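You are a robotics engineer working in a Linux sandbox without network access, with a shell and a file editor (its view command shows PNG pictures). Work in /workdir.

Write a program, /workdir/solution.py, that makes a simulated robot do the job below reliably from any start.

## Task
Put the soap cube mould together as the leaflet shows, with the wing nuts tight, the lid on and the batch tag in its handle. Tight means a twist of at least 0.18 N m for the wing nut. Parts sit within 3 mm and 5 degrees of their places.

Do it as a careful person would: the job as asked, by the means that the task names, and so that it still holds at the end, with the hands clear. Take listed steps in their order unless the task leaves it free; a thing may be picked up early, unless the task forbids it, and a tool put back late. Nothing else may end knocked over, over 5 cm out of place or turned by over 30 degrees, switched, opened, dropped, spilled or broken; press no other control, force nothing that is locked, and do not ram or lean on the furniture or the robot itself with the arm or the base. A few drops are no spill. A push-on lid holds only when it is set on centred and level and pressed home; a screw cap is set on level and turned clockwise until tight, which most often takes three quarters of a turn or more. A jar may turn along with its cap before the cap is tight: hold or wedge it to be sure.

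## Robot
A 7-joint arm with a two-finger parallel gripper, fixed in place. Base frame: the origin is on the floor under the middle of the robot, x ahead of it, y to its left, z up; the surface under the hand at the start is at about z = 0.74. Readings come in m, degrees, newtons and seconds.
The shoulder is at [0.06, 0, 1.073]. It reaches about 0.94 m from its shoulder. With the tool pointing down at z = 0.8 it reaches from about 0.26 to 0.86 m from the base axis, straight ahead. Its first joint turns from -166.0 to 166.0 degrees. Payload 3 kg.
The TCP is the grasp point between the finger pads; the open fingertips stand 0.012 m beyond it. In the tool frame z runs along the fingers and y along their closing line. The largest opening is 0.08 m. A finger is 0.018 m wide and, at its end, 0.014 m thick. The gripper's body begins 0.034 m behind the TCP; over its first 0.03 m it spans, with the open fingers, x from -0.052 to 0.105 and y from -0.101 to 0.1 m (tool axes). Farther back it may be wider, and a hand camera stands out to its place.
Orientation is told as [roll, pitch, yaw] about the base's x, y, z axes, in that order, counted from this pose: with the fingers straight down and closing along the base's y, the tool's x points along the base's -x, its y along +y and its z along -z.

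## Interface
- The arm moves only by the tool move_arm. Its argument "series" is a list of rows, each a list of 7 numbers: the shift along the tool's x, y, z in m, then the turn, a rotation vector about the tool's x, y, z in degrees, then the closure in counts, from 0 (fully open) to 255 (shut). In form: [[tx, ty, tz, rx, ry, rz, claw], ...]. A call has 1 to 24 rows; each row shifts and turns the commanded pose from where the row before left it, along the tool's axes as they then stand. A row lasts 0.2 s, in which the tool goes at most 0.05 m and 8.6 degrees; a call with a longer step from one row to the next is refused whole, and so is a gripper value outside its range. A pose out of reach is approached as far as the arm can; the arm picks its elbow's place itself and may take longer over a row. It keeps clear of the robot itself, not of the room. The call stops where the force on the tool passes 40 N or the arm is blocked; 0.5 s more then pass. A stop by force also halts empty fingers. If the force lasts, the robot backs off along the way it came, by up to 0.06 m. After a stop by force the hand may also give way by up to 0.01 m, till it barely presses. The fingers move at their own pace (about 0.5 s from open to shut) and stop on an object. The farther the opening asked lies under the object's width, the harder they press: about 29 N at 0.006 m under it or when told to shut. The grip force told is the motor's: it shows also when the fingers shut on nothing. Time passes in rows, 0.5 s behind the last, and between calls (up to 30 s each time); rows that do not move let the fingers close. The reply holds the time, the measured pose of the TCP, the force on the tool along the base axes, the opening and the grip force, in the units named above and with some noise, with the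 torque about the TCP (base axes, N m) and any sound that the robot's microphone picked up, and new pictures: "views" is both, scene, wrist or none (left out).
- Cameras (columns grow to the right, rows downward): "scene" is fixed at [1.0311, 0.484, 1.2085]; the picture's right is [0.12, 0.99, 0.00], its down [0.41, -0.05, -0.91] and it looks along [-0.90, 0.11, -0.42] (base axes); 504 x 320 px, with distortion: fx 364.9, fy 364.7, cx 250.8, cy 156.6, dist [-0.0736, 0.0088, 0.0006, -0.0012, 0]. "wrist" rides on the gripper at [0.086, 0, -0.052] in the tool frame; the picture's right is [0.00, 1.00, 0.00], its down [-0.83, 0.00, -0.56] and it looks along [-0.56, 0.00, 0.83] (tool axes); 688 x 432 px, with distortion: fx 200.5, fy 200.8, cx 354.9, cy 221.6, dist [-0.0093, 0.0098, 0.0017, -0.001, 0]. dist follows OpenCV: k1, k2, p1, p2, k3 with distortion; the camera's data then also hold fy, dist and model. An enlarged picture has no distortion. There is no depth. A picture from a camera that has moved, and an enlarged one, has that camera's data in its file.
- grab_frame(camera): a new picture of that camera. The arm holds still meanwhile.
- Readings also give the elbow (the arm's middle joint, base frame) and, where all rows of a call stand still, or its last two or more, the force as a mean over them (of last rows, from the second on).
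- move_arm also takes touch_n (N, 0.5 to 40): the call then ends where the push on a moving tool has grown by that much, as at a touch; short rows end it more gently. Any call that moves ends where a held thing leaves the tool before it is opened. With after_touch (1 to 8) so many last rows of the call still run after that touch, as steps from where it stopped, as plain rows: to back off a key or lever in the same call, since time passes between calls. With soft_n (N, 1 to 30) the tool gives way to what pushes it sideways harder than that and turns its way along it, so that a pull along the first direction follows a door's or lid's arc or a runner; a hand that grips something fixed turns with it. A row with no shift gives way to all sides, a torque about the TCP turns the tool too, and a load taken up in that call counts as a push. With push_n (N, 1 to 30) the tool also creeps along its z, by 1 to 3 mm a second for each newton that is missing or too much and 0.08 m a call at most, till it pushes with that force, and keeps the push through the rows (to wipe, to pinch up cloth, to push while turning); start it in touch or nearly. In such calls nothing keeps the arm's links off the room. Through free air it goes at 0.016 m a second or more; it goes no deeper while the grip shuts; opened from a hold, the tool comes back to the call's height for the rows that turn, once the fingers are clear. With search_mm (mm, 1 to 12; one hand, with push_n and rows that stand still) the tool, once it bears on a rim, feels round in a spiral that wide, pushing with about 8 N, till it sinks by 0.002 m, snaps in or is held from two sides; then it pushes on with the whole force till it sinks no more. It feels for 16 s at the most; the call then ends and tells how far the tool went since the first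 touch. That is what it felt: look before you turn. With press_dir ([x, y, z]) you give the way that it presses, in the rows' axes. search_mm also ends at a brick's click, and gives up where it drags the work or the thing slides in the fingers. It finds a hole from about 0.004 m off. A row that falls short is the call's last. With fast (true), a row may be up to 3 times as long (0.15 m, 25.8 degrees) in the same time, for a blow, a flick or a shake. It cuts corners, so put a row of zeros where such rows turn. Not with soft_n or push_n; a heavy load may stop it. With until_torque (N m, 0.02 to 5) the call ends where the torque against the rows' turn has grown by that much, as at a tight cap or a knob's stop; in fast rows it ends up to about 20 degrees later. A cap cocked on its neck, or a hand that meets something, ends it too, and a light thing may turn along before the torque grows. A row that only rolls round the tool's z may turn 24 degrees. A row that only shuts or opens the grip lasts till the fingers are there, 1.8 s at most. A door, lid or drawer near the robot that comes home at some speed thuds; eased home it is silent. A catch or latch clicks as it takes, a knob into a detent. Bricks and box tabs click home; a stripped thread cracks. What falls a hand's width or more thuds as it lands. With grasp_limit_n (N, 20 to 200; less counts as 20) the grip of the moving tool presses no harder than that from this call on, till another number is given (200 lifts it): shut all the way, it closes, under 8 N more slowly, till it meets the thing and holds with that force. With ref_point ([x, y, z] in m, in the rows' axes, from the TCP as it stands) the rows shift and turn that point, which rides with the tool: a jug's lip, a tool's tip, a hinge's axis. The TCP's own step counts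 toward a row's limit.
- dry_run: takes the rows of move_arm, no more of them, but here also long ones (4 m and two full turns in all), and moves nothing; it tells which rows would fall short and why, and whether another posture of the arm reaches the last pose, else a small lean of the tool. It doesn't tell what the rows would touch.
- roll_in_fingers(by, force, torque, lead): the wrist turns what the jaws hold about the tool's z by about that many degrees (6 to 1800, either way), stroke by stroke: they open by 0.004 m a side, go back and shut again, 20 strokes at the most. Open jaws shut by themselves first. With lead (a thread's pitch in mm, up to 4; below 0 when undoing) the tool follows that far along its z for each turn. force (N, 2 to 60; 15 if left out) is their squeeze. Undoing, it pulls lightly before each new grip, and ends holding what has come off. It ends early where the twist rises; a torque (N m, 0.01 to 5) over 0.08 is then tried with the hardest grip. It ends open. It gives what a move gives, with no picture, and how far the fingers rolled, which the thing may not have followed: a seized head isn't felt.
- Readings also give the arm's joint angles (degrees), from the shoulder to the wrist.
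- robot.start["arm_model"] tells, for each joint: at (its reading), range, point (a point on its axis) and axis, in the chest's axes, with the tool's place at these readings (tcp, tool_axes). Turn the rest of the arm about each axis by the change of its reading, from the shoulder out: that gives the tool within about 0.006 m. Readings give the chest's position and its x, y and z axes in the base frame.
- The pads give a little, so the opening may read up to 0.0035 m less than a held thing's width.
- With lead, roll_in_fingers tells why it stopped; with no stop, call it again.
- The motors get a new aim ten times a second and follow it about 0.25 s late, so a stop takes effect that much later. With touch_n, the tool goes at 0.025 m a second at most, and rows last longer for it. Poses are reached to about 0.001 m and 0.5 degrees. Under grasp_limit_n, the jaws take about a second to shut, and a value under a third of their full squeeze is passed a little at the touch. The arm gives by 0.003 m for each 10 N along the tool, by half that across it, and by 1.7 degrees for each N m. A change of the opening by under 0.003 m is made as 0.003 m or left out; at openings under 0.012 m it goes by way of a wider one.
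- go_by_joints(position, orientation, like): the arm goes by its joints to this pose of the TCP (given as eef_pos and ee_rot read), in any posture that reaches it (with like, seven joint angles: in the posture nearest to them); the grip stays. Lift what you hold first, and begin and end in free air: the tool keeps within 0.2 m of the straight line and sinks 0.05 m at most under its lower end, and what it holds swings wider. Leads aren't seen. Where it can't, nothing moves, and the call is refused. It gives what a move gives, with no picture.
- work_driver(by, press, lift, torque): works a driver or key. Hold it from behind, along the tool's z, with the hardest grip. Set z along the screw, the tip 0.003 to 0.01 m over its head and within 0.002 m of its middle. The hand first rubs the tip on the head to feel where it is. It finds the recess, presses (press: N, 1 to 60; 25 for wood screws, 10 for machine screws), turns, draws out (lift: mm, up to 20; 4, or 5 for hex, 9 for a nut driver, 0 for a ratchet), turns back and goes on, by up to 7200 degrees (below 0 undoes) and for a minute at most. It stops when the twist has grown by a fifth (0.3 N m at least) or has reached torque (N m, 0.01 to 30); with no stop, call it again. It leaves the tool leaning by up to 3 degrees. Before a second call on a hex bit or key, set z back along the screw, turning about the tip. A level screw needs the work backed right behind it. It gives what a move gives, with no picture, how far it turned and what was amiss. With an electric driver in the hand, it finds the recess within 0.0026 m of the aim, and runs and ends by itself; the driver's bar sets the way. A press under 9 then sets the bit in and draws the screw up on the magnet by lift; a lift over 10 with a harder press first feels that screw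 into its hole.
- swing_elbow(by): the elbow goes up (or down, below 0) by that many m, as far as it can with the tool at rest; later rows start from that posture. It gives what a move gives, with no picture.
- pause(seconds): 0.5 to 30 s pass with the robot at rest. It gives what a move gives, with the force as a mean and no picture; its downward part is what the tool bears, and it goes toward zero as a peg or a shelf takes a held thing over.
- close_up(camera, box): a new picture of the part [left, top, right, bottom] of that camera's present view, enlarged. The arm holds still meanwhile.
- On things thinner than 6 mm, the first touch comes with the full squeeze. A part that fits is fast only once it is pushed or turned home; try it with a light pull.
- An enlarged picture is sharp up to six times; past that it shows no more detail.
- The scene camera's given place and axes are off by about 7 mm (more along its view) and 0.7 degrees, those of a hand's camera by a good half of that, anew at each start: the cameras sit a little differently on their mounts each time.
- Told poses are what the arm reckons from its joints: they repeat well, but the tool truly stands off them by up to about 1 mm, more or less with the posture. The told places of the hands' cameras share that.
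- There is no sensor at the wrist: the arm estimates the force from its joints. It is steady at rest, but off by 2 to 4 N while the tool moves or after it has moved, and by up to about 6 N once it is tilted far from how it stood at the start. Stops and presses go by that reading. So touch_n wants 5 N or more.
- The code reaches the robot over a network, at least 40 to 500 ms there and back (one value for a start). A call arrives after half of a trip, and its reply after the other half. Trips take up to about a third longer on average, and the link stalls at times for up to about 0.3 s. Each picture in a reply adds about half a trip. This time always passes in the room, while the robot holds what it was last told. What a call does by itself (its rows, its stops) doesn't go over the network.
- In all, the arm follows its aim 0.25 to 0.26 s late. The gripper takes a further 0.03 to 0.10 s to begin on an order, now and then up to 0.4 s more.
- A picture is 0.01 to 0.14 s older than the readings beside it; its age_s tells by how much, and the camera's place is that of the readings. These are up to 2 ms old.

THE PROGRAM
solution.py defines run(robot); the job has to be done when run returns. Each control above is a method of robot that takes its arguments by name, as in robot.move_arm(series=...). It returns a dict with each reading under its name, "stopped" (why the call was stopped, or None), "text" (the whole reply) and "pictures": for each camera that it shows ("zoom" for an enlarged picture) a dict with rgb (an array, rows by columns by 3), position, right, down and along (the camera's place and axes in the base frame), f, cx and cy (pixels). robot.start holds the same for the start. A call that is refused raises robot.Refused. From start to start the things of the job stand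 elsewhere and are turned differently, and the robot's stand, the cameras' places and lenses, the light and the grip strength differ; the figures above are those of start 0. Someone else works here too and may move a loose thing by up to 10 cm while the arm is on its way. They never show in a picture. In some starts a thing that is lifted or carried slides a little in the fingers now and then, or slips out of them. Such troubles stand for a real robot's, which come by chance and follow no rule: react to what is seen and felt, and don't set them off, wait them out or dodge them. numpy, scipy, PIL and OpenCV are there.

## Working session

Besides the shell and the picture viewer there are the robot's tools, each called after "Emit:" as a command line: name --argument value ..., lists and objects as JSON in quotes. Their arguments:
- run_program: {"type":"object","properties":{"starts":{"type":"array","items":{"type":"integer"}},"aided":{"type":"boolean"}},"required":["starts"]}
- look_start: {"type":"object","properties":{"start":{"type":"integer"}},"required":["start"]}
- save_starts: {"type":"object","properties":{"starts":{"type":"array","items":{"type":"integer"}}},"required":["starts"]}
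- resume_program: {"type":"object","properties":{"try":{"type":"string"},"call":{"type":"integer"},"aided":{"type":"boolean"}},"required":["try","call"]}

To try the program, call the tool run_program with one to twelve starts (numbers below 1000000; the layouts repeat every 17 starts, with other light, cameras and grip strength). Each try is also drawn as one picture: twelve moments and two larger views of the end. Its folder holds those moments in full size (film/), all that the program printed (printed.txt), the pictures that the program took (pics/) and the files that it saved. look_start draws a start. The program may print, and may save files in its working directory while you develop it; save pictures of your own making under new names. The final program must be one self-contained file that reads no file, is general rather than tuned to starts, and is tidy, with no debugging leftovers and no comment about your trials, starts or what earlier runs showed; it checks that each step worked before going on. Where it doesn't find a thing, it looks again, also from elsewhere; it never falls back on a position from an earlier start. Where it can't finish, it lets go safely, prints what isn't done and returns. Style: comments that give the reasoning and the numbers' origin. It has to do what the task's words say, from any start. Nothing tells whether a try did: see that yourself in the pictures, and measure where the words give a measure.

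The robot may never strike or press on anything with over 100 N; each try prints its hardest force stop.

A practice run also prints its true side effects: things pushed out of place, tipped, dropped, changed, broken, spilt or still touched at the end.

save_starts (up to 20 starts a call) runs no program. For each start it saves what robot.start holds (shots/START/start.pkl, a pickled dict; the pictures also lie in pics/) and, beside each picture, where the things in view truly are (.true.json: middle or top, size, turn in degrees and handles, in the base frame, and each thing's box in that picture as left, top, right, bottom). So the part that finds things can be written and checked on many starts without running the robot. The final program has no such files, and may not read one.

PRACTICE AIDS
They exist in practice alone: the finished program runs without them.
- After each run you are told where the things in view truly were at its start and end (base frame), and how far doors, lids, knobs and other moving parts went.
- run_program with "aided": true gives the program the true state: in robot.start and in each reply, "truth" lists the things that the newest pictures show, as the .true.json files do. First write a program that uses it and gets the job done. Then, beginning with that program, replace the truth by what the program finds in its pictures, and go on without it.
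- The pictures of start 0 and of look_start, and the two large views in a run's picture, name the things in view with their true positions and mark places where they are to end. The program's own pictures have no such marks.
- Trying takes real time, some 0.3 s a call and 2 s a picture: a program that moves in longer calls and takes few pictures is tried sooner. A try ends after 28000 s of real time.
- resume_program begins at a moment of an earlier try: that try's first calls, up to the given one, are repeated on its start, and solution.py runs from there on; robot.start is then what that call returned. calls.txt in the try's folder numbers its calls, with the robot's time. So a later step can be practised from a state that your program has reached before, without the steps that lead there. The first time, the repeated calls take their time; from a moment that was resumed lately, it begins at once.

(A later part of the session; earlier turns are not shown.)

View /workdir/m1.png

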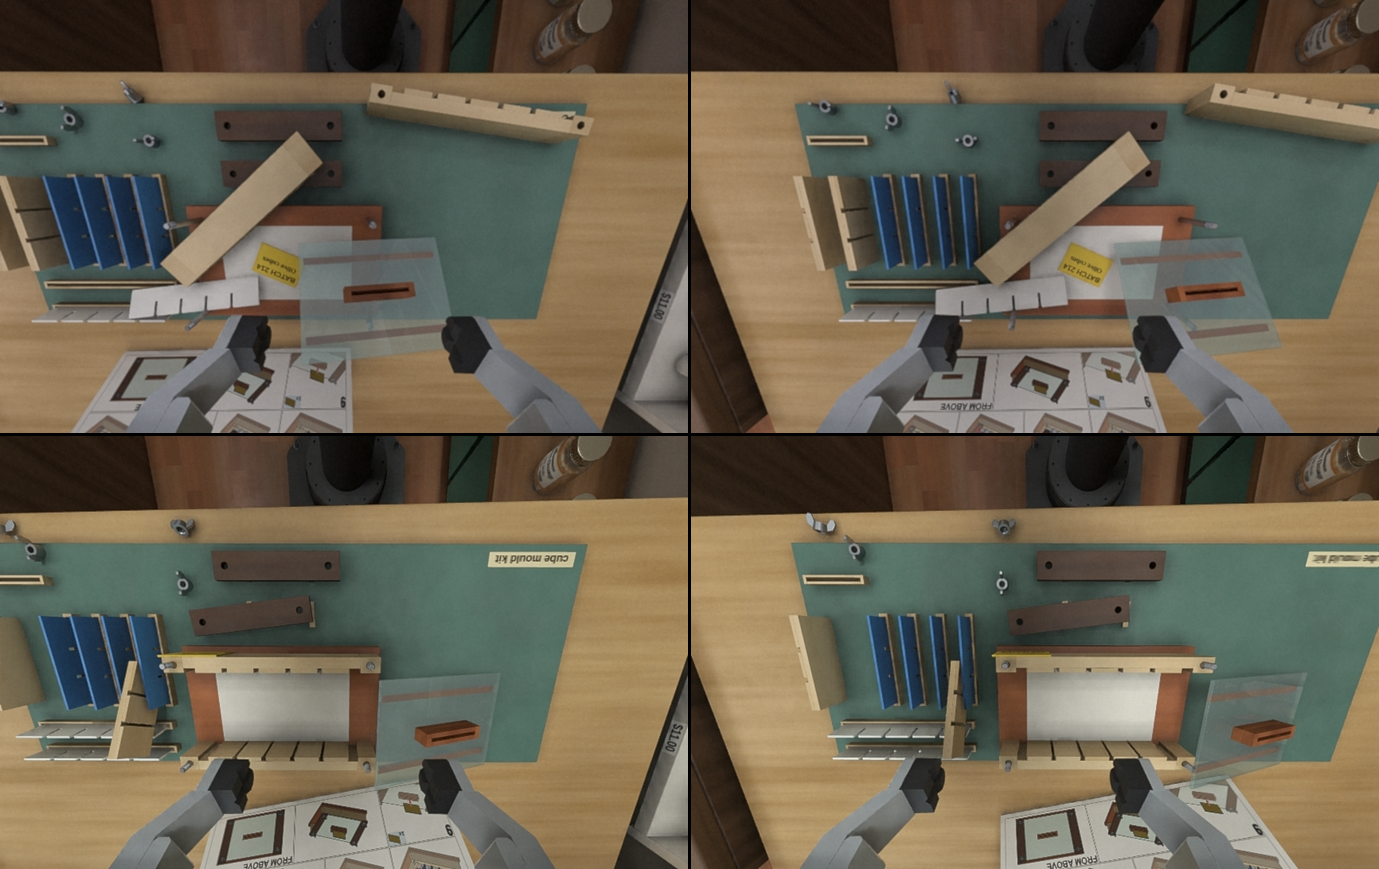

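Emit:
run_program --starts '[2,5,8,10,11,15,12,13]' --aided true

```text
start 2: the program ran to its end; ended at 201 s after 154 calls; force stops 0; side effects: none; picture: runs/050_start2/film.png
truly, at the start (base frame, m): cube mould base middle [0.185, 0.721, 0.793], turned -1.0 degrees; long mould wall middle [-0.098, 0.623, 0.774], turned -1.0 degrees; short mould wall middle [0.538, 0.647, 0.774], turned -91.0 degrees; long divider middle [0.482, 0.793, 0.771], turned -1.0 degrees; clamp bar middle [0.182, 0.586, 0.762], turned 89.0 degrees; long mould wall middle [-0.143, 0.581, 0.774], turned 1.0 degrees; short mould wall middle [0.583, 0.646, 0.774], turned 89.0 degrees; long divider middle [0.481, 0.751, 0.771], turned -1.0 degrees; clamp bar middle [0.18, 0.524, 0.762], turned 89.0 degrees; short divider middle [0.368, 0.651, 0.771], turned 89.0 degrees; short divider middle [0.409, 0.65, 0.771], turned 89.0 degrees; short divider middle [0.45, 0.649, 0.771], turned 89.0 degrees; short divider middle [0.491, 0.648, 0.771], turned 89.0 degrees; mould lid middle [-0.099, 0.748, 0.767], turned -1.0 degrees; batch tag middle [0.55, 0.531, 0.774], turned -1.0 degrees; wing nut middle [0.471, 0.488, 0.758], turned -170.0 degrees
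truly, at the end (base frame, m): cube mould base middle [0.185, 0.721, 0.793], turned -1.0 degrees; long mould wall middle [-0.098, 0.624, 0.774], turned -2.0 degrees; short mould wall middle [0.439, 0.66, 0.784], turned -95.0 degrees; long divider middle [0.482, 0.793, 0.771], turned -1.0 degrees; clamp bar middle [0.182, 0.586, 0.762], turned 89.0 degrees; long mould wall middle [-0.143, 0.581, 0.774], turned 1.0 degrees; short mould wall middle [0.583, 0.646, 0.774], turned 89.0 degrees; long divider middle [0.378, 0.742, 0.768], turned -5.0 degrees; clamp bar middle [0.18, 0.524, 0.762], turned 89.0 degrees; short divider middle [0.129, 0.712, 0.77], turned 88.0 degrees; short divider middle [0.407, 0.65, 0.771], turned 88.0 degrees; short divider middle [0.452, 0.648, 0.771], turned 89.0 degrees; short divider middle [0.491, 0.648, 0.771], turned 89.0 degrees; mould lid middle [-0.099, 0.748, 0.767], turned -1.0 degrees; batch tag middle [0.55, 0.531, 0.774], turned -1.0 degrees; wing nut middle [0.471, 0.488, 0.758], turned -170.0 degrees
real s 194 cpu 25

start 5: the program ran to its end; ended at 321 s after 225 calls; force stops 0; side effects: none; picture: runs/050_start5/film.png
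truly, at the start (base frame, m): cube mould base middle [0.143, 0.619, 0.793], turned 1.0 degrees; long mould wall middle [-0.189, 0.524, 0.774], turned 0.0 degrees; short mould wall middle [0.498, 0.56, 0.774], turned -89.0 degrees; long divider middle [0.436, 0.704, 0.771], turned 1.0 degrees; clamp bar middle [0.145, 0.484, 0.762], turned 91.0 degrees; long mould wall middle [-0.135, 0.454, 0.774], turned -179.0 degrees; short mould wall middle [0.544, 0.561, 0.774], turned 91.0 degrees; long divider middle [0.437, 0.662, 0.771], turned 1.0 degrees; clamp bar middle [0.146, 0.422, 0.762], turned 91.0 degrees; short divider middle [0.329, 0.557, 0.771], turned 91.0 degrees; short divider middle [0.37, 0.558, 0.771], turned 91.0 degrees; short divider middle [0.411, 0.559, 0.771], turned 91.0 degrees; short divider middle [0.452, 0.559, 0.771], turned 91.0 degrees; mould lid middle [-0.143, 0.634, 0.767], turned 1.0 degrees; batch tag middle [0.516, 0.445, 0.774], turned 1.0 degrees; wing nut middle [0.438, 0.376, 0.747], turned 168.0 degrees
truly, at the end (base frame, m): cube mould base middle [0.143, 0.619, 0.793], turned 1.0 degrees; long mould wall middle [0.143, 0.688, 0.794], turned 1.0 degrees; short mould wall middle [0.295, 0.603, 0.774], turned -87.0 degrees; long divider middle [0.436, 0.704, 0.771], turned 1.0 degrees; clamp bar middle [0.23, 0.574, 0.817], turned 101.0 degrees; long mould wall middle [0.144, 0.549, 0.794], turned -179.0 degrees; short mould wall middle [0.544, 0.561, 0.774], turned 91.0 degrees; long divider middle [0.437, 0.662, 0.771], turned 1.0 degrees; clamp bar middle [0.146, 0.422, 0.762], turned 91.0 degrees; short divider middle [0.329, 0.557, 0.771], turned 91.0 degrees; short divider middle [0.37, 0.558, 0.771], turned 91.0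 degrees; short divider middle [0.411, 0.559, 0.771], turned 91.0 degrees; short divider middle [0.452, 0.559, 0.771], turned 91.0 degrees; mould lid middle [0.035, 0.623, 0.848], turned 1.0 degrees; batch tag middle [0.415, 0.489, 0.78], turned -12.0 degrees; wing nut middle [0.438, 0.376, 0.747], turned 168.0 degrees
real s 290 cpu 28

start 8: the program ran to its end; ended at 370 s after 290 calls; force stops 0; side effects: none; picture: runs/050_start8/film.png
truly, at the start (base frame, m): cube mould base middle [0.1, 0.706, 0.793], turned 0.0 degrees; long mould wall middle [-0.18, 0.6, 0.774], turned 0.0 degrees; short mould wall middle [0.455, 0.642, 0.774], turned -90.0 degrees; long divider middle [0.394, 0.787, 0.771], turned 0.0 degrees; clamp bar middle [0.1, 0.571, 0.762], turned 90.0 degrees; long mould wall middle [-0.137, 0.505, 0.774], turned -179.0 degrees; short mould wall middle [0.5, 0.642, 0.774], turned 90.0 degrees; long divider middle [0.395, 0.745, 0.771], turned 0.0 degrees; clamp bar middle [0.1, 0.509, 0.762], turned 90.0 degrees; short divider middle [0.285, 0.642, 0.771], turned 90.0 degrees; short divider middle [0.326, 0.642, 0.771], turned 90.0 degrees; short divider middle [0.367, 0.642, 0.771], turned 90.0 degrees; short divider middle [0.408, 0.642, 0.771], turned 90.0 degrees; mould lid middle [-0.182, 0.752, 0.767], turned 90.0 degrees; batch tag middle [0.47, 0.527, 0.774], turned 0.0 degrees; wing nut middle [0.237, 0.586, 0.758], turned 98.0 degrees
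truly, at the end (base frame, m): cube mould base middle [0.1, 0.706, 0.793], turned 0.0 degrees; long mould wall middle [0.099, 0.776, 0.794], turned 0.0 degrees; short mould wall middle [0.205, 0.707, 0.794], turned -90.0 degrees; long divider middle [0.394, 0.786, 0.771], turned 0.0 degrees; clamp bar middle [0.267, 0.713, 0.823], turned 129.0 degrees; long mould wall middle [0.1, 0.636, 0.794], turned 180.0 degrees; short mould wall middle [-0.006, 0.707, 0.794], turned 90.0 degrees; long divider middle [0.294, 0.718, 0.787], turned 38.0 degrees; clamp bar middle [0.1, 0.509, 0.762], turned 90.0 degrees; short divider middle [0.284, 0.641, 0.771], turned 90.0 degrees; short divider middle [0.325, 0.641, 0.771], turned 90.0 degrees; short divider middle [0.369, 0.641, 0.771], turned 90.0 degrees; short divider middle [0.408, 0.642, 0.771], turned 90.0 degrees; mould lid middle [0.09, 0.7, 0.839], turned 1.0 degrees; batch tag middle [0.334, 0.603, 0.781], turned 0.0 degrees; wing nut middle [0.237, 0.586, 0.758], turned 98.0 degrees
real s 365 cpu 32

start 10: the program ran to its end; ended at 481 s after 311 calls; force stops 0; side effects: none; picture: runs/050_start10/film.png
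truly, at the start (base frame, m): cube mould base middle [0.155, 0.721, 0.793], turned 0.0 degrees; long mould wall middle [-0.125, 0.615, 0.774], turned 0.0 degrees; short mould wall middle [0.51, 0.657, 0.774], turned -90.0 degrees; long divider middle [0.449, 0.802, 0.771], turned 0.0 degrees; clamp bar middle [0.155, 0.586, 0.762], turned 90.0 degrees; long mould wall middle [-0.161, 0.526, 0.774], turned 24.0 degrees; short mould wall middle [0.555, 0.658, 0.774], turned 90.0 degrees; long divider middle [0.449, 0.76, 0.771], turned 0.0 degrees; clamp bar middle [0.155, 0.524, 0.762], turned 90.0 degrees; short divider middle [0.34, 0.657, 0.771], turned 90.0 degrees; short divider middle [0.381, 0.657, 0.771], turned 90.0 degrees; short divider middle [0.422, 0.657, 0.771], turned 90.0 degrees; short divider middle [0.463, 0.657, 0.771], turned 90.0 degrees; mould lid middle [-0.187, 0.769, 0.767], turned 107.0 degrees; batch tag middle [0.525, 0.542, 0.774], turned 0.0 degrees; wing nut middle [0.421, 0.476, 0.747], turned -7.0 degrees
truly, at the end (base frame, m): cube mould base middle [0.154, 0.721, 0.793], turned 0.0 degrees; long mould wall middle [0.154, 0.79, 0.794], turned 0.0 degrees; short mould wall middle [0.259, 0.721, 0.794], turned -90.0 degrees; long divider middle [0.449, 0.802, 0.771], turned 0.0 degrees; clamp bar middle [0.183, 0.575, 0.762], turned 85.0 degrees; long mould wall middle [0.154, 0.65, 0.794], turned -180.0 degrees; short mould wall middle [0.048, 0.72, 0.794], turned 90.0 degrees; long divider middle [0.259, 0.731, 0.82], turned 7.0 degrees; clamp bar middle [0.155, 0.524, 0.762], turned 90.0 degrees; short divider middle [0.342, 0.657, 0.771], turned 90.0 degrees; short divider middle [0.381, 0.657, 0.771], turned 90.0 degrees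; short divider middle [0.422, 0.657, 0.771], turned 90.0 degrees; short divider middle [0.463, 0.657, 0.771], turned 90.0 degrees; mould lid middle [-0.188, 0.77, 0.767], turned 107.0 degrees; batch tag middle [0.303, 0.688, 0.769], turned 0.0 degrees; wing nut middle [0.421, 0.476, 0.747], turned -7.0 degrees
the fingers missed the clamp bar; looking again
real s 425 cpu 46

start 11: the program ran to its end; ended at 455 s after 339 calls; force stops 0; side effects: none; picture: runs/050_start11/film.png
truly, at the start (base frame, m): cube mould base middle [0.2, 0.614, 0.793], turned 0.0 degrees; long mould wall middle [-0.079, 0.507, 0.774], turned 0.0 degrees; short mould wall middle [0.555, 0.552, 0.774], turned -90.0 degrees; long divider middle [0.494, 0.697, 0.771], turned 0.0 degrees; clamp bar middle [0.201, 0.479, 0.762], turned 90.0 degrees; long mould wall middle [-0.079, 0.452, 0.774], turned -180.0 degrees; short mould wall middle [0.601, 0.553, 0.774], turned 90.0 degrees; long divider middle [0.495, 0.655, 0.771], turned 0.0 degrees; clamp bar middle [0.202, 0.417, 0.762], turned 90.0 degrees; short divider middle [0.386, 0.551, 0.771], turned 90.0 degrees; short divider middle [0.427, 0.551, 0.771], turned 90.0 degrees; short divider middle [0.468, 0.552, 0.771], turned 90.0 degrees; short divider middle [0.509, 0.552, 0.771], turned 90.0 degrees; mould lid middle [-0.112, 0.677, 0.767], turned -92.0 degrees; batch tag middle [0.572, 0.437, 0.774], turned 0.0 degrees; wing nut middle [0.337, 0.44, 0.758], turned 90.0 degrees
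truly, at the end (base frame, m): cube mould base middle [0.2, 0.614, 0.793], turned 0.0 degrees; long mould wall middle [0.2, 0.684, 0.794], turned 0.0 degrees; short mould wall middle [0.306, 0.616, 0.794], turned -90.0 degrees; long divider middle [0.201, 0.596, 0.791], turned 0.0 degrees; clamp bar middle [0.3, 0.497, 0.764], turned -87.0 degrees; long mould wall middle [0.201, 0.544, 0.794], turned -180.0 degrees; short mould wall middle [0.094, 0.615, 0.794], turned 90.0 degrees; long divider middle [0.2, 0.636, 0.791], turned 0.0 degrees; clamp bar middle [0.202, 0.417, 0.762], turned 90.0 degrees; short divider middle [0.151, 0.621, 0.819], turned -130.0 degrees; short divider middle [0.429, 0.551, 0.771], turned 90.0 degrees; short divider middle [0.468, 0.552, 0.771], turned 90.0 degrees; short divider middle [0.509, 0.552, 0.771], turned 90.0 degrees; mould lid middle [-0.051, 0.664, 0.767], turned -109.0 degrees; batch tag middle [0.39, 0.554, 0.767], turned 109.0 degrees; wing nut middle [0.337, 0.44, 0.758], turned 90.0 degrees
real s 433 cpu 35

start 15: the program ran to its end; ended at 531 s after 365 calls; force stops 0; side effects: none; picture: runs/050_start15/film.png
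truly, at the start (base frame, m): cube mould base middle [0.107, 0.63, 0.793], turned 0.0 degrees; long mould wall middle [-0.27, 0.539, 0.774], turned -177.0 degrees; short mould wall middle [0.462, 0.565, 0.774], turned -90.0 degrees; long divider middle [0.402, 0.71, 0.771], turned 0.0 degrees; clamp bar middle [0.107, 0.495, 0.762], turned 90.0 degrees; long mould wall middle [-0.173, 0.47, 0.774], turned 180.0 degrees; short mould wall middle [0.507, 0.565, 0.774], turned 90.0 degrees; long divider middle [0.402, 0.668, 0.771], turned 0.0 degrees; clamp bar middle [0.107, 0.433, 0.762], turned 90.0 degrees; short divider middle [0.292, 0.565, 0.771], turned 90.0 degrees; short divider middle [0.333, 0.565, 0.771], turned 90.0 degrees; short divider middle [0.374, 0.565, 0.771], turned 90.0 degrees; short divider middle [0.415, 0.565, 0.771], turned 90.0 degrees; mould lid middle [-0.245, 0.724, 0.767], turned -48.0 degrees; batch tag middle [0.477, 0.45, 0.774], turned 0.0 degrees; wing nut middle [0.291, 0.407, 0.758], turned -127.0 degrees
truly, at the end (base frame, m): cube mould base middle [0.107, 0.63, 0.793], turned 0.0 degrees; long mould wall middle [0.106, 0.56, 0.794], turned 180.0 degrees; short mould wall middle [0.212, 0.631, 0.794], turned -90.0 degrees; long divider middle [0.106, 0.611, 0.791], turned 0.0 degrees; clamp bar middle [0.107, 0.433, 0.772], turned 90.0 degrees; long mould wall middle [0.107, 0.7, 0.794], turned 0.0 degrees; short mould wall middle [0.001, 0.631, 0.794], turned 90.0 degrees; long divider middle [0.107, 0.652, 0.791], turned 0.0 degrees; clamp bar middle [0.107, 0.433, 0.762], turned 90.0 degrees; short divider middle [0.135, 0.602, 0.791], turned -178.0 degrees; short divider middle [0.333, 0.565, 0.771], turned 90.0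 degrees; short divider middle [0.374, 0.565, 0.771], turned 90.0 degrees; short divider middle [0.415, 0.565, 0.771], turned 90.0 degrees; mould lid middle [-0.246, 0.724, 0.767], turned -47.0 degrees; batch tag middle [0.208, 0.605, 0.82], turned 1.0 degrees; wing nut middle [0.291, 0.407, 0.758], turned -127.0 degrees
the fingers missed the short wall; looking again
real s 482 cpu 45

start 12: the program ran to its end; ended at 537 s after 420 calls; force stops 0; side effects: none; picture: runs/050_start12/film.png
truly, at the start (base frame, m): cube mould base middle [0.215, 0.62, 0.793], turned 0.0 degrees; long mould wall middle [-0.065, 0.515, 0.774], turned 0.0 degrees; short mould wall middle [0.57, 0.555, 0.774], turned -90.0 degrees; long divider middle [0.51, 0.7, 0.771], turned 0.0 degrees; clamp bar middle [0.215, 0.485, 0.762], turned 90.0 degrees; long mould wall middle [-0.151, 0.42, 0.774], turned 4.0 degrees; short mould wall middle [0.615, 0.555, 0.774], turned 90.0 degrees; long divider middle [0.51, 0.658, 0.771], turned 0.0 degrees; clamp bar middle [0.215, 0.423, 0.762], turned 90.0 degrees; short divider middle [0.4, 0.555, 0.771], turned 90.0 degrees; short divider middle [0.441, 0.555, 0.771], turned 90.0 degrees; short divider middle [0.482, 0.555, 0.771], turned 90.0 degrees; short divider middle [0.523, 0.555, 0.771], turned 90.0 degrees; mould lid middle [-0.097, 0.665, 0.767], turned -158.0 degrees; batch tag middle [0.585, 0.44, 0.774], turned 0.0 degrees; wing nut middle [0.355, 0.405, 0.758], turned -128.0 degrees
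truly, at the end (base frame, m): cube mould base middle [0.215, 0.62, 0.793], turned 0.0 degrees; long mould wall middle [0.216, 0.69, 0.794], turned 0.0 degrees; short mould wall middle [0.321, 0.62, 0.794], turned -90.0 degrees; long divider middle [0.216, 0.6, 0.791], turned -180.0 degrees; clamp bar middle [0.349, 0.6, 0.806], turned 119.0 degrees; long mould wall middle [0.215, 0.549, 0.794], turned 180.0 degrees; short mould wall middle [0.11, 0.62, 0.794], turned 90.0 degrees; long divider middle [0.216, 0.641, 0.791], turned 0.0 degrees; clamp bar middle [0.215, 0.423, 0.762], turned 90.0 degrees; short divider middle [0.154, 0.621, 0.791], turned -90.0 degrees; short divider middle [0.195, 0.621, 0.791], turned -90.0 degrees; short divider middle [0.484, 0.555, 0.771], turned 90.0 degrees; short divider middle [0.523, 0.555, 0.771], turned 90.0 degrees; mould lid middle [0.16, 0.628, 0.845], turned -176.0 degrees; batch tag middle [0.411, 0.543, 0.762], turned 6.0 degrees; wing nut middle [0.355, 0.405, 0.758], turned -128.0 degrees
the fingers missed the long divider; looking again
real s 538 cpu 51

start 13: the program ran to its end; ended at 545 s after 426 calls; force stops 0; side effects: none; picture: runs/050_start13/film.png
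truly, at the start (base frame, m): cube mould base middle [0.165, 0.72, 0.793], turned 0.0 degrees; long mould wall middle [-0.115, 0.615, 0.774], turned 0.0 degrees; short mould wall middle [0.52, 0.655, 0.774], turned -90.0 degrees; long divider middle [0.46, 0.8, 0.771], turned 0.0 degrees; clamp bar middle [0.165, 0.585, 0.762], turned 90.0 degrees; long mould wall middle [-0.19, 0.533, 0.774], turned 12.0 degrees; short mould wall middle [0.565, 0.655, 0.774], turned 90.0 degrees; long divider middle [0.46, 0.758, 0.771], turned 0.0 degrees; clamp bar middle [0.165, 0.523, 0.762], turned 90.0 degrees; short divider middle [0.35, 0.655, 0.771], turned 90.0 degrees; short divider middle [0.391, 0.655, 0.771], turned 90.0 degrees; short divider middle [0.432, 0.655, 0.771], turned 90.0 degrees; short divider middle [0.473, 0.655, 0.771], turned 90.0 degrees; mould lid middle [-0.134, 0.735, 0.767], turned -9.0 degrees; batch tag middle [0.535, 0.54, 0.774], turned 0.0 degrees; wing nut middle [0.297, 0.479, 0.751], turned -116.0 degrees
truly, at the end (base frame, m): cube mould base middle [0.165, 0.72, 0.793], turned 0.0 degrees; long mould wall middle [0.165, 0.79, 0.794], turned 0.0 degrees; short mould wall middle [0.271, 0.721, 0.794], turned -90.0 degrees; long divider middle [0.165, 0.7, 0.791], turned 0.0 degrees; clamp bar middle [0.212, 0.609, 0.76], turned 89.0 degrees; long mould wall middle [0.165, 0.65, 0.794], turned -180.0 degrees; short mould wall middle [0.059, 0.72, 0.794], turned 90.0 degrees; long divider middle [0.165, 0.741, 0.791], turned 0.0 degrees; clamp bar middle [0.165, 0.523, 0.762], turned 90.0 degrees; short divider middle [0.104, 0.72, 0.791], turned 90.0 degrees; short divider middle [0.144, 0.721, 0.791], turned 90.0 degrees; short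 divider middle [0.185, 0.721, 0.791], turned 90.0 degrees; short divider middle [0.225, 0.721, 0.791], turned 90.0 degrees; mould lid middle [-0.003, 0.728, 0.822], turned 0.0 degrees; batch tag middle [0.535, 0.537, 0.774], turned 0.0 degrees; wing nut middle [0.297, 0.479, 0.751], turned -116.0 degrees
real s 611 cpu 46
```

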